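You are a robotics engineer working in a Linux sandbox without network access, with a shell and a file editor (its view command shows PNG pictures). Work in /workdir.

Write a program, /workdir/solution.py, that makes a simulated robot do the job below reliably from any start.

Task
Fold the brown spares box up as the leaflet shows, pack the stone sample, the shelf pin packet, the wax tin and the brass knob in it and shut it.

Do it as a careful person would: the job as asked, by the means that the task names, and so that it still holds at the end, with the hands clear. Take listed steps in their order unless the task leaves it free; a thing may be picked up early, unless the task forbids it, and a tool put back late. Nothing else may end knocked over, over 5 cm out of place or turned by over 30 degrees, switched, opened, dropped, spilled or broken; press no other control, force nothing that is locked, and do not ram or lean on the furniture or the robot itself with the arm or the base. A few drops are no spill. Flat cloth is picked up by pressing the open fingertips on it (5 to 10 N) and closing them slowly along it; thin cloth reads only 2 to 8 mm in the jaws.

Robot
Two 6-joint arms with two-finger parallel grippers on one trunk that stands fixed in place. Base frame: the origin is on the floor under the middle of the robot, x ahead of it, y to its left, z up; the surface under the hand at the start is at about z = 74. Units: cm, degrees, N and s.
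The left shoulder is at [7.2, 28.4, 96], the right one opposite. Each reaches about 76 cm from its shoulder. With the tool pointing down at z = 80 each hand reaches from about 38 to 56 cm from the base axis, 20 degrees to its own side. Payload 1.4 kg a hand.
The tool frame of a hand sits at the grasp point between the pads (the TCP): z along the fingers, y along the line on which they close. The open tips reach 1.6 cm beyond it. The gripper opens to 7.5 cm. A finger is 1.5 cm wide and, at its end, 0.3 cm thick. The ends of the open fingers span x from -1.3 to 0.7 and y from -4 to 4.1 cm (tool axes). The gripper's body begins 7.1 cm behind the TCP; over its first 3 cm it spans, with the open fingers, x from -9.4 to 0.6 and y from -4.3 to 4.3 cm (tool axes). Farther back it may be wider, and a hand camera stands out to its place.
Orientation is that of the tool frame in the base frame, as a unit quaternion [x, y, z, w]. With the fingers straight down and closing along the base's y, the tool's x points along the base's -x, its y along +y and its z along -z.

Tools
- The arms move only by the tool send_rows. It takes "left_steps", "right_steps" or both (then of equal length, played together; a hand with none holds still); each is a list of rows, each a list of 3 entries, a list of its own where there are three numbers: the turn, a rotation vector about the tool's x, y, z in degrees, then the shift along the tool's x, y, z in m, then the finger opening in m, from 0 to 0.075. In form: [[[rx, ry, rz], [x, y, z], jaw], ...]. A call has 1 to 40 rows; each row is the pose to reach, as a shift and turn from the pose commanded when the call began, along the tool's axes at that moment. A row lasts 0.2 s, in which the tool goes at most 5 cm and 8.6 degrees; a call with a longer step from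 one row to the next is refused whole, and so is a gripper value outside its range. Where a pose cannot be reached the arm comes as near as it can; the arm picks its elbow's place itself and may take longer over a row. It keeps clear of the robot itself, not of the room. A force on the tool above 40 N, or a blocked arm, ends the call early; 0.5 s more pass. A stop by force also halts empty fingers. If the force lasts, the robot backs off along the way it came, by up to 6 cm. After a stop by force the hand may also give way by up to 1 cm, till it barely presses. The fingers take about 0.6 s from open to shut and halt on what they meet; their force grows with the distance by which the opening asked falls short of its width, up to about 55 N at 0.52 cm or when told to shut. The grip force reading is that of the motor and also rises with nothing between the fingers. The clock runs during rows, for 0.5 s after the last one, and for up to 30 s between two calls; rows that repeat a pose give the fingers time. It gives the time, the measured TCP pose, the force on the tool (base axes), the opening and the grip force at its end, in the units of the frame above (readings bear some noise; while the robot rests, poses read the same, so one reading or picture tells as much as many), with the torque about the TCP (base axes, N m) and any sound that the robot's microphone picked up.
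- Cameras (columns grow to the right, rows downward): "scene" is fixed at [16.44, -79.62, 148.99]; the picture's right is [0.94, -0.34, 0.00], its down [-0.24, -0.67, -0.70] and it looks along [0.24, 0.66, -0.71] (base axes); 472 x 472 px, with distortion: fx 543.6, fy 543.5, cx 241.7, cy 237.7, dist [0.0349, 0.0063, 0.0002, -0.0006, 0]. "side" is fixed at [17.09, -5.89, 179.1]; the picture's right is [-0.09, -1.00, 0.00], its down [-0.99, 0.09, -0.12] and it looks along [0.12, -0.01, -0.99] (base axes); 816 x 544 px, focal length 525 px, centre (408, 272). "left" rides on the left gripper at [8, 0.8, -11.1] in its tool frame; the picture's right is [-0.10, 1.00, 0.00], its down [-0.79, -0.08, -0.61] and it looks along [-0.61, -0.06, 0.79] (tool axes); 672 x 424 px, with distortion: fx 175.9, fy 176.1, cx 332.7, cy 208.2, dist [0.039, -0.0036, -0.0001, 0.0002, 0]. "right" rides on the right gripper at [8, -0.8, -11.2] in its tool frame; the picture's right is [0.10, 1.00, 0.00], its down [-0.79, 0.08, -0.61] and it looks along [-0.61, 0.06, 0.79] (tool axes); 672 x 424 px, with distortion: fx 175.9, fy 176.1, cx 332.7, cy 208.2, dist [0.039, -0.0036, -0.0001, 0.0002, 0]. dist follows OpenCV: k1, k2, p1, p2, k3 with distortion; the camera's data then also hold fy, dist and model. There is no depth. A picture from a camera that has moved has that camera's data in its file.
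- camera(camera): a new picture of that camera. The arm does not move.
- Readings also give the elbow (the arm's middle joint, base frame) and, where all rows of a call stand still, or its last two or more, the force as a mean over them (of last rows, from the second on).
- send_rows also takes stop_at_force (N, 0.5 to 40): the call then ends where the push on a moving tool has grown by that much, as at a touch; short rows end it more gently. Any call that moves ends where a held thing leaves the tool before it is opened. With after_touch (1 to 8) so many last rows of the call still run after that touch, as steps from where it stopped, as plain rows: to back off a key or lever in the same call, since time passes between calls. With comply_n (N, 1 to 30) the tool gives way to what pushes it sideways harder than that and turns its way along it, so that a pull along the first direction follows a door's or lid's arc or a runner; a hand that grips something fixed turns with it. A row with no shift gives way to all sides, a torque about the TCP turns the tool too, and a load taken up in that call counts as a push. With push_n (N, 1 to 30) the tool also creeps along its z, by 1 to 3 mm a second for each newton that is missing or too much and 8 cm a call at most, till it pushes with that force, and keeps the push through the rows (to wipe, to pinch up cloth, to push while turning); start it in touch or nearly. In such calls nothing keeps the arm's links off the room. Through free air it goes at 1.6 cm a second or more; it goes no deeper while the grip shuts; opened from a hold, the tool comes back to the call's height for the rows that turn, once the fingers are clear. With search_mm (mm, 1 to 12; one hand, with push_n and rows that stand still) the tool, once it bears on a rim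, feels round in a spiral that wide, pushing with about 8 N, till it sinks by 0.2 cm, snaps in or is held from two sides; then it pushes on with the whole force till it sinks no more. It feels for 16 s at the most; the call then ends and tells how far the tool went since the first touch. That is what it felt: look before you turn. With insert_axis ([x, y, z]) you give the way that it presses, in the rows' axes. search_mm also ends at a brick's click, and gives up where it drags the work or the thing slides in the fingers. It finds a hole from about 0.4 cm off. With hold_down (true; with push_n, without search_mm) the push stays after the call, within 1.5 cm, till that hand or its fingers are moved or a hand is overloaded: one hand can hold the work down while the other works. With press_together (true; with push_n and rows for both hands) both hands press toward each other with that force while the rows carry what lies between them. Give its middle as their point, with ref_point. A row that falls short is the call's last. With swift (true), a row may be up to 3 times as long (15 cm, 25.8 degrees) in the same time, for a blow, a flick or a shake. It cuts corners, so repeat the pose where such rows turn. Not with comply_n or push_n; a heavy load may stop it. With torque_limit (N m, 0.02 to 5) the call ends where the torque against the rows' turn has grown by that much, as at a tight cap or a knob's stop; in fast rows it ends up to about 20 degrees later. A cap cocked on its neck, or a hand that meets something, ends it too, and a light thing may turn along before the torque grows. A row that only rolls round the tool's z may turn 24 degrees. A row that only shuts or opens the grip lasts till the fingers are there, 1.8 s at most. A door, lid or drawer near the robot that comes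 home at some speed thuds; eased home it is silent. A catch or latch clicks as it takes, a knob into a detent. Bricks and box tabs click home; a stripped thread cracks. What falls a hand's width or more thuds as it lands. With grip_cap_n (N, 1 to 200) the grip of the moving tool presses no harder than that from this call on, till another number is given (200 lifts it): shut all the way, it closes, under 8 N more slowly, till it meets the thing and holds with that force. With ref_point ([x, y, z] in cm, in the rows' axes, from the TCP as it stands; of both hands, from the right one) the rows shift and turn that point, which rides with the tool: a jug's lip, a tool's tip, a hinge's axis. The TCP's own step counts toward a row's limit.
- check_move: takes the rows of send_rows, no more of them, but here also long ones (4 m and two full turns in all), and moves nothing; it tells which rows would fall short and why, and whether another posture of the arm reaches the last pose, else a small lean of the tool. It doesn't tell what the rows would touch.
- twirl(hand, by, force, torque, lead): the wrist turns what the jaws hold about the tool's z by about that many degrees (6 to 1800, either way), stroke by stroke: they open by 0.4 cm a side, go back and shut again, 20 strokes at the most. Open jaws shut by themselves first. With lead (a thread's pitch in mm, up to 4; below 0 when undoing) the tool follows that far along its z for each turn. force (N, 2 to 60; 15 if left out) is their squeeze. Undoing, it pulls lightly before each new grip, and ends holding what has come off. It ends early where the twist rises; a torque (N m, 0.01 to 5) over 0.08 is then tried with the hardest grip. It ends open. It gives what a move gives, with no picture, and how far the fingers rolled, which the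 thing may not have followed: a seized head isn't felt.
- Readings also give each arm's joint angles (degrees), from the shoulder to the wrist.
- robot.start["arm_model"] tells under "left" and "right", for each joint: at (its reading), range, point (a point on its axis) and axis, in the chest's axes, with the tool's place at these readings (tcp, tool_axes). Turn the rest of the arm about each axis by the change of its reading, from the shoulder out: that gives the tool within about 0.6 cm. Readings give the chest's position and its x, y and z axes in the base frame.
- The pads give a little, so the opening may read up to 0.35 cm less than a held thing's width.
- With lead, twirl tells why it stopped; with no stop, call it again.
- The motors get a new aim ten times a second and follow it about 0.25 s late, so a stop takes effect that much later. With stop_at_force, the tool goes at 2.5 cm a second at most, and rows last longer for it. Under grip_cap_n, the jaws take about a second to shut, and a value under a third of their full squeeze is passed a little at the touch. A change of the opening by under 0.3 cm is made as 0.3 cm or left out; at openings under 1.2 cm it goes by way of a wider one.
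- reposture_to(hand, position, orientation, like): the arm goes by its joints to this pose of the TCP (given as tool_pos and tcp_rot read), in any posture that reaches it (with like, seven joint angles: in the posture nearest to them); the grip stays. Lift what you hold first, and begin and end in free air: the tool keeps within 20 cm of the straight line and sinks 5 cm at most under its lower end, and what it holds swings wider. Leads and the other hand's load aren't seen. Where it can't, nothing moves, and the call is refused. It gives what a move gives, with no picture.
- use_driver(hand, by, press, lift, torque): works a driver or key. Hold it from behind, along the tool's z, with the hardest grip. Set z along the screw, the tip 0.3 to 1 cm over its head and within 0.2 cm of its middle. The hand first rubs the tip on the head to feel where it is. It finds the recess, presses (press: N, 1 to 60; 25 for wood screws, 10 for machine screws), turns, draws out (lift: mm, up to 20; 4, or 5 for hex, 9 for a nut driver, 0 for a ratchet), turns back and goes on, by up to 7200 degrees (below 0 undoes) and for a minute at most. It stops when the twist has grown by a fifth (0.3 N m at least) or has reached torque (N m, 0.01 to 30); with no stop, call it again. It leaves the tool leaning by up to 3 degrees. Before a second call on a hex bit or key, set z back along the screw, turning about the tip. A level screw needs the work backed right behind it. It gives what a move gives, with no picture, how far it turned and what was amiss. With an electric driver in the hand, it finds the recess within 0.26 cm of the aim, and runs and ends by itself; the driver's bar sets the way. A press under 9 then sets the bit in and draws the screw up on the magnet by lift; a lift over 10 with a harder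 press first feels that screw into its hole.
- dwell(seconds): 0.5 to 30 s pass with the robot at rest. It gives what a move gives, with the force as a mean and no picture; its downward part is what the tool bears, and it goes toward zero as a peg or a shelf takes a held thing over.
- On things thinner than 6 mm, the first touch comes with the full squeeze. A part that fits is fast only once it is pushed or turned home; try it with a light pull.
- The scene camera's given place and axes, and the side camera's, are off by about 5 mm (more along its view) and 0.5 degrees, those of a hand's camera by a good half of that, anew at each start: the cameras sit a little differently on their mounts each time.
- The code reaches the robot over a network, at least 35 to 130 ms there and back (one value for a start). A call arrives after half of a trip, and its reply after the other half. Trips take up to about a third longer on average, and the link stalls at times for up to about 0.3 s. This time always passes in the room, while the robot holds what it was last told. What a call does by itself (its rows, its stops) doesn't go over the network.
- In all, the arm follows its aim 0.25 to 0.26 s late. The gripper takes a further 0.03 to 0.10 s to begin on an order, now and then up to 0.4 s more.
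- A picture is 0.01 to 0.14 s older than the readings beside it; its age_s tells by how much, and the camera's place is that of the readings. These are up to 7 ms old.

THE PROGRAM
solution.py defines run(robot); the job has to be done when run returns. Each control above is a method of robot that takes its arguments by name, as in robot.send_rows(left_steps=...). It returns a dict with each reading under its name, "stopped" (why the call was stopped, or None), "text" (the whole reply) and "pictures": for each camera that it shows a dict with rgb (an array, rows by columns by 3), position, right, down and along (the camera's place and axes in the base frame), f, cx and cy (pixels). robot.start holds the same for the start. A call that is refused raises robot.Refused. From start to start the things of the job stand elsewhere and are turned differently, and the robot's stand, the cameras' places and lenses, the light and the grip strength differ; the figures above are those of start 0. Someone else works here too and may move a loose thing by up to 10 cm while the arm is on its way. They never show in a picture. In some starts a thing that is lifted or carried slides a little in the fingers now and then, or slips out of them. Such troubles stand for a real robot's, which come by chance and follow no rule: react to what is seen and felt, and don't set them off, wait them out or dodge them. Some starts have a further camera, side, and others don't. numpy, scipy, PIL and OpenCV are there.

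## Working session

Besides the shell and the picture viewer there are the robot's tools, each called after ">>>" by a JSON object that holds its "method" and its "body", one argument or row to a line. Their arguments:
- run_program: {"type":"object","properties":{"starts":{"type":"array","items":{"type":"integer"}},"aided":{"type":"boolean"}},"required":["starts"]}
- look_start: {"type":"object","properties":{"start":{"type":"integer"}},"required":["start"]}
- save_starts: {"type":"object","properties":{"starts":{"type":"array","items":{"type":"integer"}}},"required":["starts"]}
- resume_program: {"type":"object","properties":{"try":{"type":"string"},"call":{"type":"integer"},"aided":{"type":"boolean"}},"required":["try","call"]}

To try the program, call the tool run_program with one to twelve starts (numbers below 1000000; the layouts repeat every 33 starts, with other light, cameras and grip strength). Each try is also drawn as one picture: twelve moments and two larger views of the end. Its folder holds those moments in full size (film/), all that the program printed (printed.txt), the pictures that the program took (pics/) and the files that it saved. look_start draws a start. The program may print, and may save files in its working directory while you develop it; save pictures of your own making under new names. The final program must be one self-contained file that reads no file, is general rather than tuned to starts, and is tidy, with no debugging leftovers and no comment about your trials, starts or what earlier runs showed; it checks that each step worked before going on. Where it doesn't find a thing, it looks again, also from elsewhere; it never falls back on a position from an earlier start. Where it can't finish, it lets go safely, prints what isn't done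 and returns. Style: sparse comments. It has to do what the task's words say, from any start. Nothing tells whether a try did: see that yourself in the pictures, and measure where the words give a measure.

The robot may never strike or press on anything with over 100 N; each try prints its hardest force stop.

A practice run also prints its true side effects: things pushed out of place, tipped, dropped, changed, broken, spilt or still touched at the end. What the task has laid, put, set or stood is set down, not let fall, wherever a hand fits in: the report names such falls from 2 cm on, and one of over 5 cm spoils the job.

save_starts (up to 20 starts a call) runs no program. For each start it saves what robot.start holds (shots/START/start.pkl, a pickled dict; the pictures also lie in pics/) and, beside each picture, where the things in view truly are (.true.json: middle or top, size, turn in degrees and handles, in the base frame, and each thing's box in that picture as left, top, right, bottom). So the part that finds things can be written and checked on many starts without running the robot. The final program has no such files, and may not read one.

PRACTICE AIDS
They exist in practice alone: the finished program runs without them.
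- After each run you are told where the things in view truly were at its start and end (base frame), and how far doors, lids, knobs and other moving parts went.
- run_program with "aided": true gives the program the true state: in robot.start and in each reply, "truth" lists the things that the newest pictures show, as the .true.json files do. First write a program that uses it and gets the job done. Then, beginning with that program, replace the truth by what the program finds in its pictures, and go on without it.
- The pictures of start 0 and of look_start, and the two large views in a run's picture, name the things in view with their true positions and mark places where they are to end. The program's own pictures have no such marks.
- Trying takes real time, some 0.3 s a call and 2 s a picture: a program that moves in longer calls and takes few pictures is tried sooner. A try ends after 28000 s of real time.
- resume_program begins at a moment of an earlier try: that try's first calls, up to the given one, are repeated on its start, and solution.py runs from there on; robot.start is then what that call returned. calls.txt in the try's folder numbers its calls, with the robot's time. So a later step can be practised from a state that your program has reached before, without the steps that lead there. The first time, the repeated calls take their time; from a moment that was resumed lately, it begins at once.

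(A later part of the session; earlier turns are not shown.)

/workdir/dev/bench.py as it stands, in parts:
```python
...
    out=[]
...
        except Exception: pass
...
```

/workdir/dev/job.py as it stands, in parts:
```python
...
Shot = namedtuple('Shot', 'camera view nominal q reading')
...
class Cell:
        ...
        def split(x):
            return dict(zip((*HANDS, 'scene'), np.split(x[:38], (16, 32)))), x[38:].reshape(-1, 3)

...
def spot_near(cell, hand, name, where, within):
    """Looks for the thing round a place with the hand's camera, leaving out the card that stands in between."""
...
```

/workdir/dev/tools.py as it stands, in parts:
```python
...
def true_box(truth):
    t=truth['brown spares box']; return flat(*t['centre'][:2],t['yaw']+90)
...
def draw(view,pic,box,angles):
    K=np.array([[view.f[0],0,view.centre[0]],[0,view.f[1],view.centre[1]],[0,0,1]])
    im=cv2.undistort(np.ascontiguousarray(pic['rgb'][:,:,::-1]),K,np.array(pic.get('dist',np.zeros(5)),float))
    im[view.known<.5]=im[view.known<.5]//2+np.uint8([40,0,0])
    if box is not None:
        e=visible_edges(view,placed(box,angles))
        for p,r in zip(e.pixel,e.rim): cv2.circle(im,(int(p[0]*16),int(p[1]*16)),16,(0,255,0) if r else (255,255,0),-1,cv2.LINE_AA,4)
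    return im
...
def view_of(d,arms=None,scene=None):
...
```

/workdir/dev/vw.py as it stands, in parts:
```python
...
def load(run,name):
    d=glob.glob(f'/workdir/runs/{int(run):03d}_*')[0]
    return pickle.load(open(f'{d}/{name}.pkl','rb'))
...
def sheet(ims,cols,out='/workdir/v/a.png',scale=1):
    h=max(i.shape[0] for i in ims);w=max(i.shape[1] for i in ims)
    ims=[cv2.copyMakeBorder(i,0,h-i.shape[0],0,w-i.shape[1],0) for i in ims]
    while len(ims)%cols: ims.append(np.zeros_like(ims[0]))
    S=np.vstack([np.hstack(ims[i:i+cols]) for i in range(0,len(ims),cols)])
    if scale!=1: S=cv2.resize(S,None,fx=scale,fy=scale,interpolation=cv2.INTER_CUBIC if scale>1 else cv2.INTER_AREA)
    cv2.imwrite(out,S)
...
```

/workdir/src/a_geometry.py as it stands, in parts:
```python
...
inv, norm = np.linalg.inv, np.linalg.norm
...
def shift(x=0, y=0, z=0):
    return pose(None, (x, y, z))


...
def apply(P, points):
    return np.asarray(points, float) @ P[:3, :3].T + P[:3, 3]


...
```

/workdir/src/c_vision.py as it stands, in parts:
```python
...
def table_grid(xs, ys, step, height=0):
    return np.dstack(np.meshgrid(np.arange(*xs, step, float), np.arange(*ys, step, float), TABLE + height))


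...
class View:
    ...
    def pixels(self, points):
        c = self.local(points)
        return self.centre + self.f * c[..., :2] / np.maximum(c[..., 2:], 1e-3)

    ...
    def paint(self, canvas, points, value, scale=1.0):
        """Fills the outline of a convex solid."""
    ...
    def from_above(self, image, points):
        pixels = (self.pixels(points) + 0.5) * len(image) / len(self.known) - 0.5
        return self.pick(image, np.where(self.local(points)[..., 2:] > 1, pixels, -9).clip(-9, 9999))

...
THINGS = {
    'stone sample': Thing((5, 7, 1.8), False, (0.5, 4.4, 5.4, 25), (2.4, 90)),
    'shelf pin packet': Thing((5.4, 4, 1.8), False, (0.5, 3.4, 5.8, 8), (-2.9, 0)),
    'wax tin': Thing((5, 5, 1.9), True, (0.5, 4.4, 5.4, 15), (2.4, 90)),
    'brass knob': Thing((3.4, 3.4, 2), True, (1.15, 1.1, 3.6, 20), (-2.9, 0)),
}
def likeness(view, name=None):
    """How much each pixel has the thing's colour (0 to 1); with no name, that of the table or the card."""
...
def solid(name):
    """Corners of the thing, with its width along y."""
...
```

```bash
cd /workdir; cat src/h_lid.py src/z_run.py
```

```text
# ---------------------------------------------------------------- folding the back wall and the lid

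LID_X = 6.87
LID_PLACE = flat(38.3, 0, 0)
SHUT_PLACE = flat(37.9, 0, 0)
UPRIGHT = frames({'back': 90})
AT_WING = (15, 25, 35), (-3, 14, 18)
FROM_AFAR = (45, 5, 80), (-1, 21, 9)
AT_FLAP = (45, 18, 70), (-6, 17, 10)
AT_LID = (25, 15, 70), (2, 17, 17)


def as_on(panel, **angles):
    """Carries poses that are meant for the upright lid along with one of its panels."""
    return frames(angles)[panel] @ inv(UPRIGHT[panel])


def lid_frame(cell):
    return cell.box @ as_on('lid', **cell.angles)


def tip_back(cell, attempt, hand):
    """Tips the box onto its back wall, which creases it and lifts the lid off the table."""
    other, G = OTHER[hand], side_grip(cell, hand, 3, 50, 88)

    def tipped(a, box=WORLD):
        return box @ shift(z=min(a / 25, 0.7)) @ about(ry(a), (6.95, 0, 0)) @ G, 0

    if not cell.reaches({hand: [(drawn_back(G, 8), 4), (G, 4)]}, cell.box):
        keep_in_place(cell, 0.5)
    if is_cramped(cell):
        hold_out(cell, other, side_grip(cell, other, -1), 40)
        take_card(cell, hand, G)
        let_go(cell, other)
        go_home(cell, other)
    else:
        go_home(cell, other)
        take_card(cell, hand, G)
    start, cell.box = cell.box, flat(33, -4, 37)
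    cell.move(hand, *[tipped(37 * k ** 0.7, blend(start, cell.box, k)) for k in sweep(0.1, 1, 0.1)],
              frame=WORLD, speed=1.5)
    cell.move(hand, *[tipped(a) for a in sweep(40, 92, 6.5)])
    cell.wait(4)
    cell.move(hand, *[tipped(a) for a in sweep(92, 35, 8)])
    cell.box = shift(4) @ cell.box
    cell.move(hand, *[tipped(a) for a in sweep(30, 2, 6)], hold=1)
    cell.move(hand, (cell.aim(hand), 3), hold=2)
    cell.move(hand, (raised(cell.aim(hand), 9), 3))
    cell.angles['back'] = 31


def start_back(cell):
    fold_till(cell, {'back': Crease(0, 60, 31, 20), 'lid': Crease(-8, 20, 3)}, tip_back, 'left',
              stops=[AT_LID, FROM_FRONT])


def raise_lid(cell, hand):
    """Pinches the lid across a wing, stands it up and draws the box square to the robot."""
    g = SIDE[hand]
    G = pinch((-sin(33), -g * cos(33), 0), (1, 0, 0), (18.7, g * 8.5, CARD / 2))

    def grip(slope):
        return frames({'back': slope - 5, 'lid': 5})['lid'] @ G

    slope = cell.angles['back'] + cell.angles['lid']
    take_card(cell, hand, frames(cell.angles)['lid'] @ G, gap=5)
    cell.move(hand, *[(grip(a), 0) for a in sweep(slope + 5, 70, 7)], hold=1)
    cell.box = flat(34, 0, 0)
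    cell.move(hand, (grip(90), 0), speed=1.5, spin=4, hold=1)
    cell.settle(hand)
    cell.box = flat(33.4, 0, 0)
    cell.angles.update(back=80, lid=9)


def top_grip(hand):
    return astride(hand, LID_X, 15.6, 0, y=5.5, roll=35)[0]


def check_lid(cell, hand, **more):
    """A look by the free hand while the other holds the lid."""
    return look(cell, {'back': Crease(68, 92), 'lid': Crease(-4, 24), **more}, [AT_WING, AT_LID], [hand])


def hand_over(cell, hand):
    """This hand takes the lid by its top, and the other lets go."""
    for tries_left in 2, 1, 0:
        P = inv(cell.box) @ lid_frame(cell) @ top_grip(hand)
        try:
            travel(cell, {hand: (drawn_back(P, 10), 4)})
            take_card(cell, hand, P)
            return let_go(cell, OTHER[hand], 3.5, 10)
        except Trouble:
            if not tries_left:
                raise
            let_go(cell, hand, 4, 10)
            check_lid(cell, hand)


def fold_wing(cell, hand):
    """Sweeps the wing round till it lies nearly flat on the lid, so that it springs back to square."""
    g, name = SIDE[hand], hand + ' wing'

    def tip(a, r=3.1):
        return at(ry(-np.interp(a, (60, 150), (0, 20))) @ lean(hand, 45, 0, 90),
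                  (LID_X - r * sin(a), g * (9.75 + r * cos(a)), 14), 0)

    for attempt in range(4):
        frame, rest = lid_frame(cell), cell.angles.get(name, 0)
        start = tip(rest - 35, 4)
        travel(cell, {hand: (drawn_back(start[0], 6), 0)}, frame)
        cell.move(hand, start, *[tip(a) for a in sweep(rest - 10, 182 + 4 * attempt, 15)], frame=frame, speed=1)
        cell.settle(hand, 0.7)
        cell.wait(4 + 2 * attempt)
        cell.relax(hand)
        cell.move(hand, *[tip(a) for a in (160, 130, 100, 70)], tip(60, 5), (drawn_back(tip(60, 5)[0], 5), 0),
                  frame=frame, speed=1.5)
        cell.angles[name] = 90
        if not check_lid(cell, hand, **{name: Crease(-10, 115, 93, 89)}):
            return
    raise Trouble(f'the {name} does not stay folded')


def take_front(cell, hand):
    take_card(cell, hand, astride(hand, -6.65, 2.8, 0, y=6, roll=35)[0], 30, 5, 0.9)


def crease_hinge(cell, hand):
    """With the lid held by its top and the box by its front, bends its hinge and brings it back."""
    G = top_grip(hand)

    def grip(back, lid):
        return as_on('lid', back=back, lid=lid) @ G, 0

    cell.box = LID_PLACE
    cell.move(hand, grip(80, 9), speed=1.5, hold=1)
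    cell.settle(hand)
    take_front(cell, OTHER[hand])
    cell.relax(hand)
    cell.move(hand, *[grip(90 - a, a) for a in sweep(10, 50, 6.5)])
    cell.wait(3)
    cell.move(hand, grip(50, 40), grip(68, 30), hold=1)
    cell.angles.update(back=68, lid=30)


def fold_flap(cell, hand):
    """Slides the fingers up the lid onto the flap and bends it, while the other hand still holds the box."""
    G = astride(hand, LID_X, 20.3, 0, y=3.5, roll=22)[0]

    def grip(back, lid, flap):
        taut = 0.6 * ramp(flap, 0, 36)
        return shift(taut / 2, 0, taut) @ as_on('flap', back=back, lid=lid, flap=flap) @ G

    cell.move(hand, (cell.aim(hand), 1.2), (grip(68, 30, 0), 1.2), speed=2, hold=2)
    cell.settle(hand, 0.7, 0.8)
    shut_on_card(cell, hand, (cell.aim(hand), 1.2))
    cell.relax(hand)
    cell.move(hand, *[(grip(68 - 33 * k, 30 - 12 * k, 120 * k), 0) for k in sweep(0.05, 1, 0.05)])
    cell.wait(3)
    cell.move(hand, *[(grip(35 + 7 * k, 18 + 10 * k, 120 - 53 * k), 0) for k in sweep(0.25, 1, 0.25)])
    let_go(cell, hand, 2.5, 6)
    let_go(cell, OTHER[hand])
    cell.angles.update(back=34, lid=26, flap=65)


def look_at_lid(cell):
    creases = {'back': Crease(20, 95), 'lid': Crease(0, 100), 'flap': Crease(-10, 120, 65, 45),
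               'left wing': Crease(60, 115), 'right wing': Crease(60, 115)}
    return look(cell, creases, [AT_LID, AT_WING])


def put_lid_up(cell):
    try:
        raise_lid(cell, 'left')
    except Trouble:
        withdraw(cell)
        look(cell, {'back': Crease(0, 80), 'lid': Crease(-8, 30)}, [AT_LID, FROM_FRONT])
        raise
    check_lid(cell, 'right')


def put_wing_in(cell, hand):
    hand_over(cell, OTHER[hand])
    fold_wing(cell, hand)


def put_flap_in(cell):
    crease_hinge(cell, 'left')
    fold_flap(cell, 'left')
    if look_at_lid(cell):
        raise Trouble('the flap does not stay folded')


# ---------------------------------------------------------------- packing and shutting

def free_slot(cell, hand, name):
    """The place in the thing's row that is nearest to this hand and has room for thing and fingertips."""
    (width, length, _), (x, yaw) = THINGS[name].size, THINGS[name].slot
    half = np.array([width / 2 + 0.9, length / 2] if yaw else [length / 2, width / 2 + 0.9])
    taken = [apply(inv(cell.box) @ P, solid(other))[:, :2] for other, P in cell.things.items()
             if other != name and is_packed(cell, other)]

    def room(y):
        return sum(min(0.6, np.maximum(c.min(0) - (x, y) - half, (x, y) - half - c.max(0)).max()) for c in taken)
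    most = min(5.2, 7.6 - (length if yaw else width) / 2)
    return x, max(SIDE[hand] * sweep(most, -most, 0.4), key=room), yaw


def put_in(cell, name):
    """Carries the thing low to the box, over its wall, and sets it down in its row."""
    hand, G = pick(cell, name)
    x, y, yaw = free_slot(cell, hand, name)
    start, g, inside = cell.things[name] @ G, SIDE[hand], is_packed(cell, name)
    cell.things[name] = None

    def over(x, y, z, yaw=yaw):
        return cell.box @ pose(lean(hand, 0, 0, yaw), (x, y, G[2, 3] + CARD + z))

    if not inside:
        beside = over(-3, g * 19, 2.8)
        halfway = pose(over(0, 0, 0, 20)[:3, :3], (raised(start, 2.8)[:3, 3] + beside[:3, 3]) / 2)
        carry(cell, hand, name, [raised(start, 2.8), halfway, beside], speed=2)
    high = raised(start, 6.8) if inside else over(-3, g * 17, 6.8)
    carry(cell, hand, name, [high, over(x - 1, y, 6.8), over(x, y, 3)], speed=2, hold=1)
    set_down(cell, hand, name, over(x, y, 0), 0.9, 6)
    cell.move(hand, (over(-2 if yaw else 1.5, (y + g * 5) / 2, 8), OPEN), frame=WORLD, hold=1)
    cell.things[name] = spot_near(cell, hand, name, cell.box, 10)
    go_home(cell, hand)


def pack(cell, name):
    """Packs the thing from wherever it lies, clear of where the wings and the flap will come down."""
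    if cell.things[name] is None:
        look_at_lid(cell)
        search(cell, [name])
    if is_packed(cell, name):
        if approach(cell, name)[0] is None:
            return
    elif card_distance(placed(cell.box, cell.angles), [cell.things[name][:3, 3]])[0] < radius(name) + 5:
        park(cell, name)
        look_at_lid(cell)
    put_in(cell, name)
    if cell.things[name] is None:
        search(cell, [name])
    corners = apply(inv(cell.box) @ cell.things[name], solid(name))
    if not is_packed(cell, name) or corners[:, 0].min() < -6 or abs(corners[:, 1]).max() > 9.1:
        cell.things[name] = None
        raise Trouble(f'the {name} does not lie well in the box')


def square_up(cell, always):
    """Draws the open box by its front wall to where both hands reach all round it."""
    x, y, _, _, _, yaw = difference(SHUT_PLACE, cell.box)
    if (always or abs(x) > 1.4 or abs(y) > 1.8 or abs(yaw) > 3.6) and cell.angles['back'] < 60:
        hand = 'left' if yaw < 0 else 'right'
        take_front(cell, hand)
        slide_to(cell, hand, SHUT_PLACE)
        let_go(cell, hand)
        look_at_lid(cell)


def on_lid(hand, back, lid, spot, gap=0.45):
    """The shut fingertips on the outside of the lid."""
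    p = apply(frames({'back': back, 'lid': lid})['lid'], (spot, SIDE[hand] * 4.5, -gap))
    return at(lean(hand, 52, -10, 90) if spot < 15 else lean(hand, 45, -8, 90), p, 0)


def push_lid(cell, hand, *way):
    cell.move(hand, *way, speed=0.8, hold=1)
    if norm(cell.arms[hand].miss()) > 1.5:
        raise Trouble('the lid jams')


def tuck_flap(cell, hand, depth):
    """Guides the flap's edge in behind the front wall while the other hand pushes the half-shut lid down."""
    pusher = OTHER[hand]

    def tuck(x, z, pitch=30, y=-2):
        return astride(hand, x, z, 0, 0, pitch, y, 50)

    spot = np.clip(apply(inv(frames(cell.angles)['lid']), cell.tip(pusher))[0], 17.5, 24)
    push_lid(cell, pusher, on_lid(pusher, 90, 60, spot))
    cell.settle(pusher)
    x, _, z = apply(frames({**cell.angles, 'lid': 60})['flap'], (29.85, 0, 0))
    cell.move(hand, tuck(x - 1.5, 11, 20, 13), tuck(x - 1.5, z - 1.6, 20, 8), tuck(x - 1.3, z - 1.6, 25))
    for stop in (x, z - 1.6), ((x + depth) / 2, z / 2 + 2.3), (depth, 6.6):
        cell.arms[hand].trim(0.7, 1.2)
        cell.move(hand, tuck(*stop), speed=0.6)
    cell.settle(hand, 0.7, 1.2)
    cell.move_both({pusher: [on_lid(pusher, 90, a, spot) for a in (72, 77)],
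                    hand: [tuck(depth, 6.6), tuck(depth - 0.2, 6.5)]}, speed=0.4, hold=1)
    cell.settle(pusher, 0.7, 1)
    cell.relax(hand)
    cell.move(hand, tuck(-7.8, 7.2), tuck(-8, 12, 15, 14))
    push_lid(cell, pusher, on_lid(pusher, 90, 84, spot))
    return spot


def half_shut(cell, hand):
    """The other hand brings the back wall up ahead of the lid, or the wings would land on the back ears."""
    helper = OTHER[hand]

    def beside(back, lid):
        return shift(0, SIDE[helper] * 10, 2) @ on_lid(helper, back, lid, 13.2, 1.6)[0], 0

    push_lid(cell, hand, on_lid(hand, 55, 50, 20.3))
    travel(cell, {helper: beside(55, 50)})
    cell.move(helper, on_lid(helper, 55, 50, 13.2, 1.6), speed=1.5, hold=1)
    cell.settle(helper, 0.7, 1)
    way = (62, 42), (74, 36), (86, 40), (90, 48), (90, 59)
    cell.move_both({h: [on_lid(h, *stop, spot) for stop in way] for h, spot in ((hand, 20.3), (helper, 13.2))},
                   speed=0.5, hold=1)
    cell.relax(helper)
    cell.move(helper, on_lid(helper, 90, 59, 13.2, 1.6), beside(90, 59))


def bring_lid_down(cell, hand):
    """Pushes the lid over till it is half shut, has the flap tucked in, and presses the lid home."""
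    half_shut(cell, hand)
    start = cell.box
    for depth in -5.25, -4.95, -4.7:
        cell.angles.update(back=90, lid=60)
        look(cell, {'lid': Crease(30, 80)}, [AT_FLAP], [OTHER[hand]])
        if (apart(start, cell.box) > (2, 7)).any():
            raise Trouble('the box slides away under the push')
        try:
            spot = tuck_flap(cell, OTHER[hand], depth)
            push_lid(cell, hand, on_lid(hand, 90, 95, spot))
            cell.wait(5)
            cell.relax(hand)
            return cell.move(hand, on_lid(hand, 90, 90, spot, 10))
        except Trouble as trouble:
            print(trouble)
            cell.relax(hand)
            cell.move(hand, on_lid(hand, 90, 59, 20), speed=0.8, hold=1)
    raise Trouble('the flap does not go in')


def shut_lid(cell, attempt, hand):
    """One hand comes in behind the lid and shuts it; if it can't, it lets the lid back gently."""
    def behind(y):
        x, _, z = apply(frames(cell.angles)['lid'], (25.35, 0, 0))
        return at(lean(hand, 45, 12, 90), (x + 2.4, SIDE[hand] * y, z - 1.6), 0)

    square_up(cell, attempt > 0)
    travel(cell, {hand: behind(16), OTHER[hand]: astride(OTHER[hand], -8, 12, 0, 0, 15, 18, 50)})
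    cell.move(hand, behind(5.5), speed=2)
    try:
        bring_lid_down(cell, hand)
    except Trouble:
        cell.move(hand, *[on_lid(hand, back, 42, 20) for back in (85, 65, 45, 30)], speed=1)
        raise
    cell.wait(3)


def shut(cell):
    look_at_lid(cell)
    creases = {'back': Crease(20, 95, 88, 80), 'lid': Crease(10, 100, 93, 86), 'flap': Crease(0, 110, 87)}
    fold_till(cell, creases, shut_lid, 'left', stops=[FROM_AFAR, AT_LID, AT_WING])


# ---------------------------------------------------------------- the job

Step = namedtuple('Step', 'title tries action arguments')
STEPS = [Step(title, tries, action, arguments) for title, tries, action, *arguments in (
    ('find the flat box', 2, survey),
    ('clear the table round it', 8, clear_table),
    ('lay it out', 2, lay_out),
    ('measure it', 2, close_look),
    ('fold the right side up', 1, put_side_up, 'right'),
    ('fold the left side up', 1, put_side_up, 'left'),
    ('fold the back ears in', 1, put_back_ears_in),
    ('fold the left ears in', 1, put_ears_in, 'left'),
    ('fold the right ears in', 1, put_ears_in, 'right'),
    ('crease the front wall', 1, start_front),
    ('crease the inner wall', 1, start_inner),
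    ('put the front wall up and latch the inner wall', 1, put_front_up),
    ('crease the back wall', 1, start_back),
    ('put the back wall up', 3, put_lid_up),
    ('fold the left wing', 1, put_wing_in, 'left'),
    ('fold the right wing', 1, put_wing_in, 'right'),
    ('fold the flap', 1, put_flap_in),
    *[(f'pack the {name}', 10, pack, name) for name in THINGS],
    ('shut the lid', 1, shut))]


def release(cell, hand):
    """Opens the fingers, after lowering a thing that they hold till it rests."""
    arm = cell.arms[hand]
    arm.resync()
    if arm.jaw == 0 and arm.width > 1:
        with suppress(Trouble):
            cell.move(hand, (raised(arm.aim, TABLE + 1 - arm.aim[2, 3]), 0), frame=WORLD, speed=0.5, stop_at_force=8)
    cell.move(hand, (arm.aim, min(arm.width + 2.5, OPEN)), frame=WORLD, jaw_speed=0.7, hold=1, grip_cap_n=200)


def retreat(cell, hand):
    P, g = cell.arms[hand].aim, SIDE[hand]
    rest = pose(lean(hand, 10, 0, 45), (33, g * 27, TABLE + 18))
    ways = [[(Q, None) for Q in (out, shift(0, g * aside, max(0, TABLE + top - out[2, 3])) @ out, rest)]
            for top, aside in ((14, 3), (9, 6), (0, 0)) for out in [drawn_back(P, d) for d in (8, 5, 2, 0)]]
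    way = next((way for way in ways if cell.reaches({hand: way})), None)
    if way:
        cell.move(hand, *way, frame=WORLD, speed=2)
    cell.jump(hand, rest)


def withdraw(cell):
    """Lets go and brings both hands clear of the box."""
    cell.relax(*HANDS)
    for action in release, retreat:
        for hand in sorted(HANDS, key=lambda h: -cell.arms[h].aim[2, 3]):
            with suppress(Trouble):
                action(cell, hand)


def carry_out(cell, step):
    for tries_left in reversed(range(step.tries)):
        try:
            return step.action(cell, *step.arguments)
        except Trouble as trouble:
            print(f'{step.title}: {trouble}')
            withdraw(cell)
            if not tries_left:
                raise


def run(robot):
    cell = Cell(robot)
    for k, step in enumerate(STEPS):
        try:
            carry_out(cell, step)
        except Trouble:
            print('Not done: ' + '; '.join(step.title for step in STEPS[k:]) + '.')
            return
    withdraw(cell)
    print('The box is folded, packed and shut.')
```

```bash
cd /workdir/dev; cat bench.py; cat harness.py; cat ds.py; cat pv.py; cat ed.py; cat mk.sh
```

```text
# finder benchmark: bench.py near|survey|start [gain] [things]
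from tools import *
import warnings; warnings.simplefilter('ignore')
import os,copy,collections,multiprocessing as mp
def gained(p,g):
    if g==1: return p
    q=dict(p); x=p['rgb'].astype(np.float32)*g
    q['rgb']=(x+np.random.default_rng(0).normal(0,1,x.shape)).clip(0,255).astype(np.uint8); return q
def truth_pose(t): return flat(*t['centre'][:2],t['yaw']+90)
def index():
    f='/workdir/dev/bench.idx'
    if os.path.exists(f): return pickle.load(open(f,'rb'))
    out=[]
    for g in sorted(glob.glob('/workdir/runs/*/p[0-9]*.pkl')):
        try: d=pickle.load(open(g,'rb')); out.append((g,d['where'].split(':')[0],d['cam']))
        except Exception: pass
    pickle.dump(out,open(f,'wb')); return out
def visible(v,d,name,t):
    P=apply(truth_pose(t),solid(name)); P=P[P[:,2]>TABLE+1]; px=v.pixels(P)
    if (v.local(P)[:,2]<2).any(): return 0
    k=v.pick(v.known,px[None].clip(-9,9999))[0]>.9
    if d['angles']:
        h,dep=first_hits(placed(d['box'],d['angles']),v.camera[:3,3],P-v.camera[:3,3]); k&=dep>.97
    return k.mean()
class Stub: pass
def near(a):
    f,g,names=a; d=pickle.load(open(f,'rb')); d['p']=gained(d['p'],g); out=[]; T=d['truth']
    if 'brown spares box' not in T: return out
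    for name in names:
        t=T.get(name)
        if not t or t['tilt']>8 or t['centre'][2]>75.6: continue
        v=view_of(d)
        if norm(v.camera[:2,3]-t['centre'][:2])>22: continue
        vis=visible(v,d,name,t)
        if vis<.6: continue
        W=truth_pose(t); inbox=bool(d['angles']) and (abs(apply(inv(true_box(T)),W[:3,3])[:2])<(6.5,9.5)).all()
        if inbox: W=d['box']@inv(true_box(T))@W
        c=Stub(); c.box,c.angles,c.things,c.doubts=d['box'],d['angles'],{},[]; c.shoot=lambda h:job.Shot(h,v,0,0,0)
        r=job.spot_near(c,d['cam'],name,d['box'] if inbox else shift(1,-1)@W,10 if inbox else 13)
        out.append((name,'box' if inbox else 'table',f[14:],err(r,W,name),round(vis,1)))
    return out
def err(r,W,name): return None if r is None else (*(r[:2,3]-W[:2,3]).round(1),0 if THINGS[name].round else round(wrap(yaw_of(r)-yaw_of(W),180)))
def survey(a):
    fs,g,names=a; run=os.path.dirname(fs[0])
    if not os.path.exists(run+'/survey.st'): return []
    S=pickle.load(open(run+'/survey.st','rb')); views=[]; whites={}
    for f in fs[:10]:
        d=pickle.load(open(f,'rb')); d['p']=gained(d['p'],g); d['white']=whites.get(d['cam']); v=view_of(d,S['arms'],S['scene_errors']); whites[d['cam']]=v.white; views.append(v)
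    T=d['truth']
    return [(n,tag,run[14:],err(find_thing(vs,n),truth_pose(T[n]),n),1) for n in names if n in T for tag,vs in (('all',views),('first',views[:3]))]
def report(R,lim,most=7):
    G=collections.defaultdict(list)
    for r in R: G[r[:2]].append(r)
    for k,rs in sorted(G.items()):
        E=np.array([r[3] for r in rs if r[3] is not None]).reshape(-1,3); ok=(np.hypot(E[:,0],E[:,1])<lim)&(abs(E[:,2])<15)
        bad=[r for r in rs if r[3] is None or np.hypot(*r[3][:2])>=lim or abs(r[3][2])>=15]
        print(k[0].split()[-1],k[1],'n',len(rs),'none',len(rs)-len(E),'off',(~ok).sum(),'sd',E[ok].std(0).round(2),*[f"{r[2].replace('_start','s').replace('.pkl','')}:{'-' if r[3] is None else ','.join(map(str,r[3]))}" for r in bad[::max(1,len(bad)//max(most,1))][:most]])
if __name__=='__main__':
    kind=sys.argv[1]; names=[n for n in THINGS if len(sys.argv)<4 or any(a in n for a in sys.argv[3].split(','))]; I=index(); most=int(os.environ.get('M',5))
    for g in map(float,sys.argv[2].split(',')):
        print('== gain',g)
        if kind=='near': jobs=[(f,g,names) for f,w,c in I if w in('spot_near','pick','pack','park','put_in')]+[(f,g,names) for f,w,c in I if w in('look_at_lid','search') and c!='scene'][::2]
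        else:
            G=collections.defaultdict(list)
            for f,w,c in I:
                if w=='survey': G[os.path.dirname(f)].append(f)
            U={k.split('_')[-1]:v for k,v in G.items() if len(v)>=10}; jobs=[(v,g,names) for v in U.values()]
        with mp.Pool(os.cpu_count()) as p: R=sum(p.map(globals()[kind],jobs),[])
        pickle.dump(R,open(f'/tmp/bench_{kind}_{g}.pkl','wb')); report(R,1.8 if kind=='near' else 2.5,most)
# dev harness: logs against the truth, saves shots and states, resumes
import sys,pickle,glob,time,traceback,inspect,numpy as np,os
sys.path.insert(0,'/workdir/dev')
import job
from tools import *
from scipy.spatial import cKDTree
LABELS='survey clear lay close sideR sideL room earsL earsR tip crease roll back up wingL wingR flap stone pin wax brass shut'.split()
LOG=None; PROXY=[]
def log(*a):
    print(*a,file=LOG,flush=True)
class Proxy:
    def __init__(s,r): s.r=r; s.n=0; s.truth={}; s.shown={}; s.t=0; s.start=r.start; s.Refused=r.Refused; s.take(r.start,False); s.pic=None
    def take(s,r,say=True):
        for t in r.get('truth') or []: s.truth[t['name'].replace('brown spares box ','')]=t
        s.t=r.get('t',s.t)
        if say:
            for l in r.get('text','').split('\n'):
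                if 'out of reach' in l or l and not l.startswith(('left','right','chest','t:','taken','stopped: N','picture','stops so far','hardest press')): log('   >>',l[:230])
        if r.get('pictures'): s.pic=r['pictures']
        return r
    def __getattr__(s,k):
        f=getattr(s.r,k)
        def g(*a,**kw): s.n+=1; return s.take(f(*a,**kw))
        return g
def where():
    for f in inspect.stack(0)[2:]:
        if f.filename.endswith(('job.py','exp.py')) and f.function not in ('move','carry','settle','reaches','move_both','go','views','shoot','<listcomp>','<dictcomp>','<lambda>','locate','tour','look','measure','travel','press','take_card','let_go','shut_on_card'): return f'{f.function}:{f.lineno}'
    return '?'
def true_str(c,every=False):
    T=c.robot.truth
    if 'brown spares box' not in T: return ''
    t=T['brown spares box']; A=true_angles(T); old=c.robot.shown
    ch=[n for n in A if (abs(A[n])>2 if every else abs(A[n]-old.get(n,0))>=2)]
    c.robot.shown={**old,**{n:A[n] for n in ch}}
    return f"| {t['centre'][0]},{t['centre'][1]},{wrap(t['yaw']+90):.0f}"+(f" t{t['tilt']}" if t['tilt'] else '')+' '+fmt(A,ch)
def v1(v): return ','.join(f'{x:.1f}' for x in v)
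def pts(P,jaw):
    import arm as old
    return apply(P,old.grip_pts(round(jaw*2)/2)[0])
def patch():
    C=job.Cell; mb=C.move_both; sh=C.shoot; pl=C.plan; wt=C.wait
    def plan(c,ways,*a):
        rows=pl(c,ways,*a); gap=99; low=99
        if a[1]==10: return rows
        for r in rows[::2]+rows[-1:]:
            P={h:(r[h][0],r[h][2]) if h in r else (c.arms[h].aim,c.arms[h].jaw) for h in HANDS}
            W={h:pts(*P[h]) for h in HANDS}; gap=min(gap,cKDTree(W['left']).query(W['right'])[0].min()); low=min(low,*[W[h][:,2].min()-74 for h in r])
        if gap<2.5: log('   NEAR',where(),round(gap,1))
        if low<-1.3: log('   TABLE',where(),round(low,1))
        return rows
    def move_both(c,ways,*a,**k):
        try: mb(c,ways,*a,**k)
        finally:
            R=c.box[:3,:3].T
            if not any(f.function=='tour' for f in inspect.stack(0)[:3]):
                log(f'{c.robot.n} {where()}',*[f"{h[0].upper()} {v1(c.tip(h))} e{v1(-R@c.arms[h].miss())} w{c.arms[h].width:.2f} F{(R@c.arms[h].force).round().astype(int)}" for h in ways],true_str(c))
    def wait(c,s): wt(c,s); log(f'{c.robot.n} wait {s}',true_str(c))
    def shoot(c,cam):
        s=sh(c,cam); R=c.robot; s.view.n=R.n
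        pickle.dump(dict(p=R.pic[cam],cam=cam,shot=s._replace(view=None),camera=s.view.camera,white=s.view.white,arms=c.arms,box=c.box,angles=c.angles,truth=dict(R.truth),where=where()),open(f'p{R.n:03d}.pkl','wb'))
        return s
    C.plan=plan; C.move_both=move_both; C.shoot=shoot; C.wait=wait
    job.print=lambda *a:log('TROUBLE',*a)
    lo=job.locate
    def locate(c,*a,**k):
        r=lo(c,*a,**k); compare(c,where(),list(a[1]),r); return r
    job.locate=locate
    ft=job.find_thing
    def find_thing(v,n,*a):
        r=ft(v,n,*a); t=PROXY[0].truth.get(n) if PROXY else None
        log('   THING',n.split()[-1],None if r is None else f'{v1(r[:2,3])},{yaw_of(r):.0f}',*([] if t is None or r is None else ['err',v1(r[:2,3]-t['centre'][:2]),0 if THINGS[n].round else round(wrap(yaw_of(r)-t['yaw']-90,180))]))
        return r
    job.find_thing=find_thing
def compare(c,tag,names=(),sup=None):
    T=c.robot.truth; s=f'{c.robot.n} SEEN {tag} {v1(c.box[:2,3])},{yaw_of(c.box):.1f}'
    A={}
    if 'brown spares box' in T:
        D=inv(true_box(T))@c.box; A=true_angles(T); s+=f' err {v1(D[:2,3])},{yaw_of(D):.1f}'
    if isinstance(sup,dict): g=sum(sup.values()); s+=f' sup {g[0]:.0f}/{g[1]:.0f}'
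    log(s,*[f"{short(n)}:{c.angles[n]:.0f}[{A.get(n,np.nan):.0f}]"+(f"({sup[n][0]:.0f}/{sup[n][1]:.0f})" if isinstance(sup,dict) else '') for n in names])
def save(c,name):
    pickle.dump(dict({k:v for k,v in c.__dict__.items() if k not in('robot','shots')},_n=c.robot.n,_truth=c.robot.truth),open(name+'.st','wb'))
    log(f'STATE {name} call {c.robot.n} t {c.robot.t:.0f}',true_str(c,True))
def load(R,run,name):
    if isinstance(run,int): run=f'{run:03d}'
    k=os.path.basename(os.getcwd()).split('_')[1]
    fs=glob.glob(f'/workdir/runs/{run}_{k}/{name}.st') or glob.glob(f'/workdir/runs/{run}*/{name}.st')
    d=pickle.load(open(fs[0],'rb')); c=job.Cell.__new__(job.Cell); R.n=d.pop('_n'); R.truth={**d.pop('_truth'),**R.truth}; c.dead_ends=[]; c.__dict__.update(d); c.robot=R
    return c
def run(robot,first=None,last=None,resume=None,exp=None):
    global LOG
    LOG=open('log.txt','w'); patch(); R=Proxy(robot); PROXY.append(R); t0=time.time()
    c=load(R,*resume) if resume else job.Cell(R)
    names=LABELS
    i0=names.index(first) if first else (names.index(resume[1])+1 if resume and resume[1] in names else 0); i1=names.index(last)+1 if last else len(names)
    try:
        for n,s in list(zip(names,job.STEPS))[i0:i1] if last or not exp else []:
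            job.carry_out(c,s); compare(c,n); save(c,n)
        if exp: exp(c); save(c,'exp')
    except Exception as e:
        log(' <- '.join(f'{f.name}:{f.lineno}' for f in traceback.extract_tb(e.__traceback__)[:0:-1]),repr(e)); print('FAILED',repr(e)[:60]); save(c,'fail')
        try: c.views()
        except Exception: pass
    log(f'END t {R.t:.0f} real {time.time()-t0:.0f} calls {R.n}')
# start pictures of saved starts with the truth
from tools import *
import json,os
def starts(): return sorted(int(s) for s in os.listdir('/workdir/shots'))
def pic(s,cam):
    b=f'/workdir/shots/{s}/pics/000_{cam}'; p=json.load(open(b+'.json')); p['rgb']=cv2.imread(b+'.png')[:,:,::-1].copy()
    return p,{t['name']:t for t in json.load(open(b+'.true.json'))['things']}
def crop(p,t,size=56,k=1.0):
    l,u,r,d=t['box']; c=((l+r)/2,(u+d)/2); h=max(r-l,d-u)*k
    M=np.array([[size/2/h,0,size/2-c[0]*size/2/h],[0,size/2/h,size/2-c[1]*size/2/h]])
    return cv2.warpAffine(p['rgb'][:,:,::-1],M,(size,size),flags=cv2.INTER_CUBIC)
# pictures of a real-file run: pv.py RUN_START cols scale n1 n2 ...
import sys,glob,json,cv2,numpy as np
from tools import *
def load_pic(run,n):
    f=glob.glob(f'/workdir/runs/{run}/pics/{n:03d}_*.png')[0]; p=json.load(open(f[:-3]+'json')); p['rgb']=cv2.imread(f)[:,:,::-1].copy(); p['cam']=f.split('_')[-1][:-4]; p['n']=n
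    return p
def all_pics(run): return [int(f.split('/')[-1].split('_')[0]) for f in sorted(glob.glob(f'/workdir/runs/{run}/pics/*.png'),key=lambda f:int(f.split('/')[-1].split('_')[0])) if '/000_' not in f]
if __name__=='__main__':
    ims=[]
    for n in sys.argv[4:]:
        p=load_pic(sys.argv[1],int(n)); im=p['rgb'][:424,:,::-1].copy(); cv2.putText(im,f"{n} {p['cam']}",(3,20),0,.7,(0,255,255),2); ims.append(im)
    sheet(ims,int(sys.argv[2]),scale=float(sys.argv[3]))
def _p(path): return '/workdir/src/'+path+('' if path.endswith('.py') else '.py')
def sub(path, a, b):
    path=_p(path); s=open(path).read()
    if s.count(a)!=1: print('!! NOT DONE',path,s.count(a),repr(a[:70])); return
    open(path,'w').write(s.replace(a,b))
def between(path, start, end, new):
    path=_p(path); s=open(path).read()
    if start not in s or end and end not in s[s.index(start):]: print('!! NOT DONE',path,start); return
    i=s.index(start); j=s.index(end,i) if end else len(s); open(path,'w').write(s[:i]+new+s[j:])
#!/bin/sh
cat /workdir/src/[a-z]_*.py > /workdir/dev/job.py
```

```bash
cd /workdir/dev; cat tools.py | head -70; ./mk.sh; time M=8 python3 bench.py near 1
```

```text
import sys,pickle,glob,time,numpy as np,cv2
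sys.path.insert(0,'/workdir/dev')
import job
from job import *
np.set_printoptions(precision=2,suppress=True,linewidth=170)
TN={'front wall':'front','wall top':'top','inner wall':'inner','back wall':'back','lid flap':'flap','left lid wing':'left wing','right lid wing':'right wing'}
def true_box(truth):
    t=truth['brown spares box']; return flat(*t['centre'][:2],t['yaw']+90)
def true_angles(truth): return {TN.get(n,n):t['now'] for n,t in truth.items() if 'now' in t}
def short(n): return ''.join(w[0] for w in n.split()).upper() if ' ' in n else n
def fmt(A,names=None): return ' '.join(f'{short(n)}:{A.get(n,0):.0f}' for n in (names if names is not None else A))
def draw(view,pic,box,angles):
    K=np.array([[view.f[0],0,view.centre[0]],[0,view.f[1],view.centre[1]],[0,0,1]])
    im=cv2.undistort(np.ascontiguousarray(pic['rgb'][:,:,::-1]),K,np.array(pic.get('dist',np.zeros(5)),float))
    im[view.known<.5]=im[view.known<.5]//2+np.uint8([40,0,0])
    if box is not None:
        e=visible_edges(view,placed(box,angles))
        for p,r in zip(e.pixel,e.rim): cv2.circle(im,(int(p[0]*16),int(p[1]*16)),16,(0,255,0) if r else (255,255,0),-1,cv2.LINE_AA,4)
    return im
def sheet(ims,cols,out='/workdir/v/a.png',scale=1):
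    h=max(i.shape[0] for i in ims);w=max(i.shape[1] for i in ims)
    ims=[cv2.copyMakeBorder(i,0,h-i.shape[0],0,w-i.shape[1],0) for i in ims]
    while len(ims)%cols: ims.append(np.zeros_like(ims[0]))
    S=np.vstack([np.hstack(ims[i:i+cols]) for i in range(0,len(ims),cols)])
    if scale!=1: S=cv2.resize(S,None,fx=scale,fy=scale,interpolation=cv2.INTER_CUBIC if scale>1 else cv2.INTER_AREA)
    cv2.imwrite(out,S)
def shots(run,pat=None):
    out=[]
    for f in sorted(glob.glob(f'/workdir/runs/{run}*/p[0-9]*.pkl')):
        d=pickle.load(open(f,'rb')); d['file']=f; d['n']=int(f.split('/p')[-1][:-4])
        if pat is None or (d['n'] in pat if not isinstance(pat,str) else d['where'].startswith(pat)): out.append(d)
    return out
def view_of(d,arms=None,scene=None):
    hid=[BEAM]; A=d['arms']
    if arms:
        for h in HANDS: A[h].errors=arms[h].errors
    for h,a in A.items():
        g,l=a.silhouette(); hid+=g if h==d['cam'] else g+l
    s=d['shot']; cam=d['camera']
    if arms: cam=nudged(s.nominal,scene) if d['cam']=='scene' else A[d['cam']].true_camera(s.q,s.reading,s.nominal,A[d['cam']].errors)
    return View(d['p'],cam,hid,d['white'])
def state(run,name): return pickle.load(open(glob.glob(f'/workdir/runs/{run}*/{name}.st')[0],'rb'))
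def show(run,ns,cols=3,scale=.7,model='true'):
    ims=[]
    for d in shots(run,ns):
        v=view_of(d); T=d['truth']
        im=draw(v,d['p'],*((None,0) if not model else (true_box(T),true_angles(T)) if model=='true' else (d['box'],d['angles'])))
        cv2.putText(im,f"{d['file'].split('/')[-2][9:]} {d['n']} {d['where']}",(3,16),0,.55,(0,255,255),1); ims.append(im[:424])
    sheet(ims,cols,scale=scale)
== gain 1.0
knob box n 33 none 0 off 0 sd [0.14 0.11 0.  ]
knob table n 203 none 0 off 7 sd [0.64 0.37 0.  ] 061s4/p032:2.1,0.8,0 061s4/p034:2.4,0.9,0 061s4/p042:1.9,0.7,0 063s37/p032:2.1,0.9,0 063s37/p034:2.4,0.9,0 063s37/p042:1.9,0.7,0 063s37/p378:1.8,0.7,0
packet box n 129 none 0 off 72 sd [0.16 0.36 2.7 ] 060s19/p361:-0.2,0.2,-66 061s9/p429:-0.2,0.2,82 062s20/p334:-0.1,0.0,62 063s59/p414:-0.8,0.5,-86 070s51/p441:-0.6,-0.2,90 061s6/p417:-0.2,-0.6,89 063s61/p378:-0.2,-0.6,90 071s59/p451:-0.6,-0.8,90
packet table n 211 none 0 off 7 sd [0.46 0.4  1.28] 061s10/p047:-0.6,0.0,-56 061s24/p373:-1.4,0.2,-58 063s59/p045:0.6,1.1,-89 063s64/p032:-0.5,0.1,68 063s64/p034:-0.8,-0.4,-85 077s71/p023:-0.1,0.0,-59 077s71/p025:0.2,-0.1,-76
sample box n 113 none 0 off 15 sd [0.38 0.52 2.91] 060s19/p391:1.6,-0.3,61 061s11/p388:1.6,0.7,-89 061s12/p419:1.7,0.7,84 061s8/p422:2.6,0.5,80 061s9/p409:3.6,1.0,-31 061s9/p429:1.6,0.2,67 062s0/p514:3.1,0.2,74 062s21/p377:2.1,0.8,87
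sample table n 187 none 4 off 4 sd [0.48 0.42 1.8 ] 061s0/p019:- 061s0/p021:- 062s0/p019:- 062s0/p021:- 063s58/p045:0.9,-2.2,-1 063s58/p047:1.6,-4.1,-2 063s58/p055:1.9,-0.8,-6 063s61/p019:2.1,-0.3,89
tin box n 67 none 0 off 0 sd [0.18 0.17 0.  ]
tin table n 167 none 0 off 5 sd [0.68 0.41 0.  ] 061s4/p042:1.8,0.5,0 063s37/p042:1.8,0.5,0 063s60/p055:-1.5,-1.0,0 063s60/p372:-1.5,-1.0,0 063s60/p374:-1.5,-1.0,0
real	0m52.505s
user	1m31.288s
sys	0m10.219s
```

```bash
cd /workdir/dev; cat > t41.py <<'E'
from bench import *
def panel(run,n,name,g=1):
    f=glob.glob(f'/workdir/runs/{run}/p{n:03d}.pkl')[0]; d=pickle.load(open(f,'rb')); d['p']=gained(d['p'],g); v=view_of(d); T=d['truth']; t=T[name]
    W=truth_pose(t); inbox=bool(d['angles']) and (abs(apply(inv(true_box(T)),W[:3,3])[:2])<(6.5,9.5)).all()
    if inbox: W=d['box']@inv(true_box(T))@W
    c=Stub(); c.box,c.angles,c.things,c.doubts=d['box'],d['angles'],{},[]; c.shoot=lambda h:job.Shot(h,v,0,0,0)
    r=job.spot_near(c,d['cam'],name,d['box'] if inbox else shift(1,-1)@W,10 if inbox else 13)
    im=draw(v,d['p'],None,0); lk=cv2.cvtColor(np.uint8(likeness(v,name)*255),cv2.COLOR_GRAY2BGR)
    for P,col in ((W,(0,255,0)),(r,(0,0,255))):
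        if P is not None:
            h=cv2.convexHull(np.int32(v.pixels(apply(P,solid(name))))); cv2.polylines(lk,[h],True,col,1)
    u,w=np.int32(v.pixels(W[:3,3])); M=np.float32([[1.3,0,110-1.3*u],[0,1.3,100-1.3*w]])
    return np.vstack([cv2.warpAffine(x,M,(220,200)) for x in (im,lk)])
if __name__=='__main__':
    P,S='shelf pin packet','stone sample'
    L=[('060_start19',361,P),('061_start9',429,P),('063_start59',414,P),('061_start10',47,P),('077_start71',23,P),('063_start64',32,P),
       ('060_start19',391,S),('061_start11',388,S),('061_start9',409,S),('061_start0',19,S),('063_start58',47,S),('063_start61',19,S)]
    sheet([panel(*a) for a in L],6)
E
python3 t41.py
```

```text
(no output)
```

View /workdir/v/a.png

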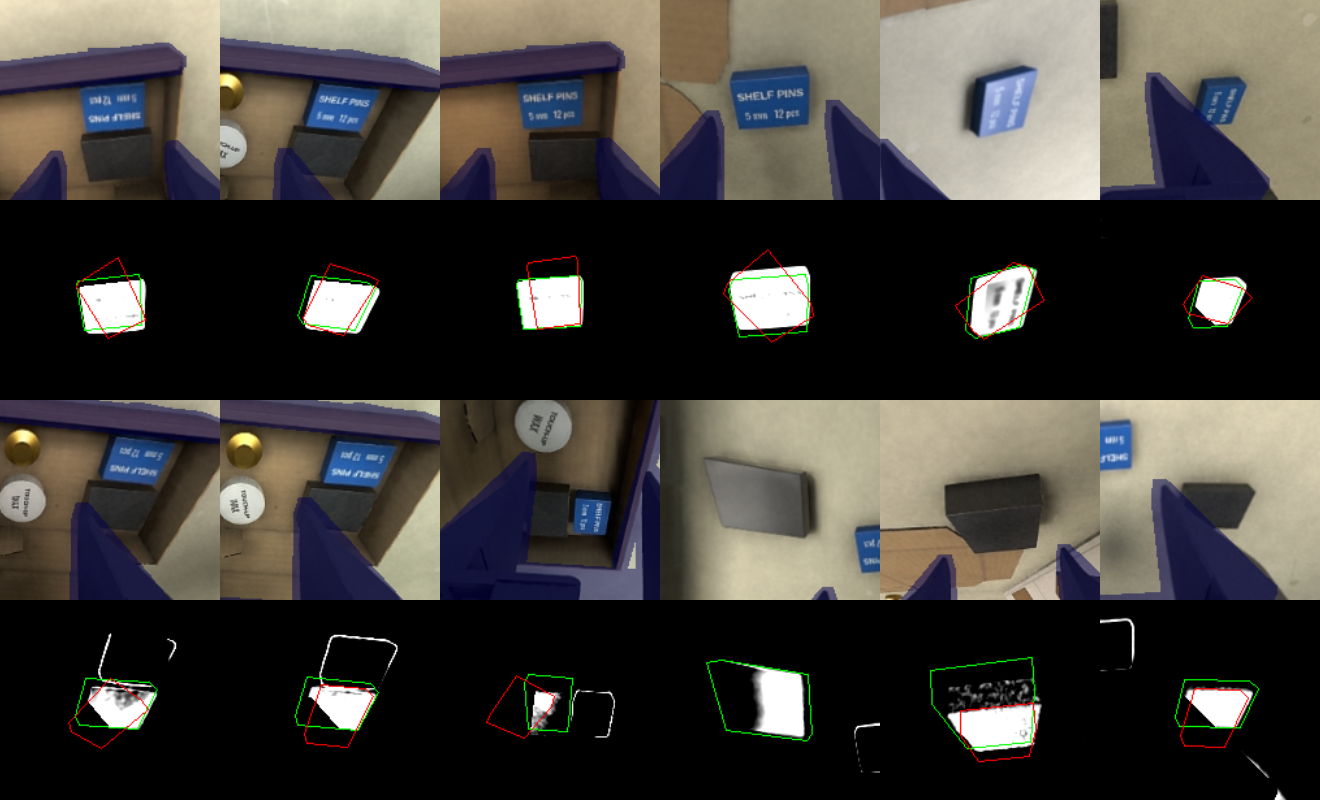

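```bash
cd /workdir/dev; cat > t42.py <<'E'
from bench import *
def one(f):
    d=pickle.load(open(f,'rb')); T=d['truth']; out=[]
    if 'brown spares box' not in T: return out
    v=view_of(d); red,yel,light=cv2.split(v.cues); ground=likeness(v)
    around=cv2.blur(ground*light,(101,101))/(cv2.blur(ground,(101,101))+1e-4); rel=light-around
    C=np.dstack([red,yel,rel])
    for name in ('stone sample','wax tin'):
        t=T.get(name)
        if not t or t['tilt']>8 or t['centre'][2]>75.6 or visible(v,d,name,t)<.99: continue
        if d['cam']!='scene' and norm(v.camera[:2,3]-t['centre'][:2])>35: continue
        W=truth_pose(t); inbox=bool(d['angles']) and (abs(apply(inv(true_box(T)),W[:3,3])[:2])<(6.5,9.5)).all()
        if inbox: W=d['box']@inv(true_box(T))@W
        S=solid(name); top=S[S[:,2]>1.5]*(.55,.55,1)
        m=np.zeros(v.known.shape,np.uint8); v.paint(m,apply(W,top),1)
        if m.sum()>8: out.append((name+' top'+(' box' if inbox else '')+(' scene' if d['cam']=='scene' else ''),*np.median(C[m>0],0)))
        if name=='stone sample' and d['cam']!='scene':
            m=np.zeros(v.known.shape,np.uint8); v.paint(m,apply(W,S),1); k=(m>0)&(v.known>0); x=C[k]; x=x[x[:,2]<np.percentile(x[:,2],12)]
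            if len(x)>8: out.append(('stone darkest'+(' box' if inbox else ''),*np.median(x,0)))
    # darkest ground: table or card away from things
    if d['cam']!='scene':
        grid=table_grid((22,68),(-50,50),.5); ok=v.from_above(v.known,grid)>.99
        for n in THINGS:
            if n in T: ok&=norm(grid[...,:2]-T[n]['centre'][:2],axis=2)>9
        x=v.from_above(C,grid)[ok]; x=x[x[:,0]<.1]
        if len(x)>500: x=x[x[:,2]<=np.percentile(x[:,2],1)]; out.append(('ground darkest'+(' folded' if d['angles'] else ''),*np.median(x,0)))
    return out
if __name__=='__main__':
    I=[f for f,w,c in index() if w in('spot_near','pick','pack','park','put_in','survey','search')][::2]
    with mp.Pool(2) as p: R=sum(p.map(one,I),[])
    for k in sorted({r[0] for r in R}):
        X=np.array([r[1:] for r in R if r[0]==k]); print(f'{k:28}',len(X),*[np.percentile(X[:,i],[1,10,50,90,99]).round(2) for i in range(3)])
E
time python3 t42.py
```

```text
ground darkest               261 [-0.04 -0.01  0.01  0.07  0.09] [-0.13 -0.08  0.02  0.07  0.09] [-1.49 -0.82 -0.18 -0.08 -0.05]
ground darkest folded        244 [-0.07 -0.02  0.    0.05  0.07] [-0.15 -0.11  0.02  0.08  0.13] [-1.61 -1.25 -0.56 -0.09 -0.05]
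stone darkest                116 [-0.07 -0.05 -0.04 -0.01  0.03] [-0.2  -0.19 -0.17 -0.05  0.06] [-1.47 -1.27 -1.19 -1.07 -0.96]
stone darkest box            41 [-0.03 -0.02  0.04  0.12  0.16] [-0.17 -0.14 -0.08  0.05  0.12] [-1.17 -1.08 -0.9  -0.72 -0.6 ]
stone sample top             116 [-0.06 -0.05 -0.04 -0.02 -0.  ] [-0.2  -0.19 -0.17 -0.15 -0.07] [-1.21 -1.17 -1.09 -0.88 -0.23]
stone sample top box         41 [-0.04 -0.03 -0.02 -0.01 -0.  ] [-0.17 -0.16 -0.15 -0.13 -0.12] [-0.75 -0.7  -0.57 -0.42 -0.34]
stone sample top scene       30 [-0.05 -0.04 -0.03 -0.02 -0.02] [-0.18 -0.17 -0.16 -0.14 -0.12] [-1.19 -1.15 -1.04 -0.56 -0.37]
wax tin top                  129 [-0.04 -0.03 -0.01 -0.01  0.  ] [-0.15 -0.12 -0.11 -0.03  0.01] [-0.    0.09  0.2   0.28  0.41]
wax tin top box              29 [-0.02 -0.02 -0.01 -0.01 -0.01] [-0.12 -0.11 -0.11 -0.1  -0.09] [0.62 0.7  0.76 0.85 0.86]
wax tin top scene            22 [-0.03 -0.02 -0.02 -0.01 -0.01] [-0.14 -0.14 -0.11 -0.09 -0.09] [0.1  0.13 0.21 0.32 0.4 ]
real	0m9.445s
user	0m15.717s
sys	0m1.590s
```

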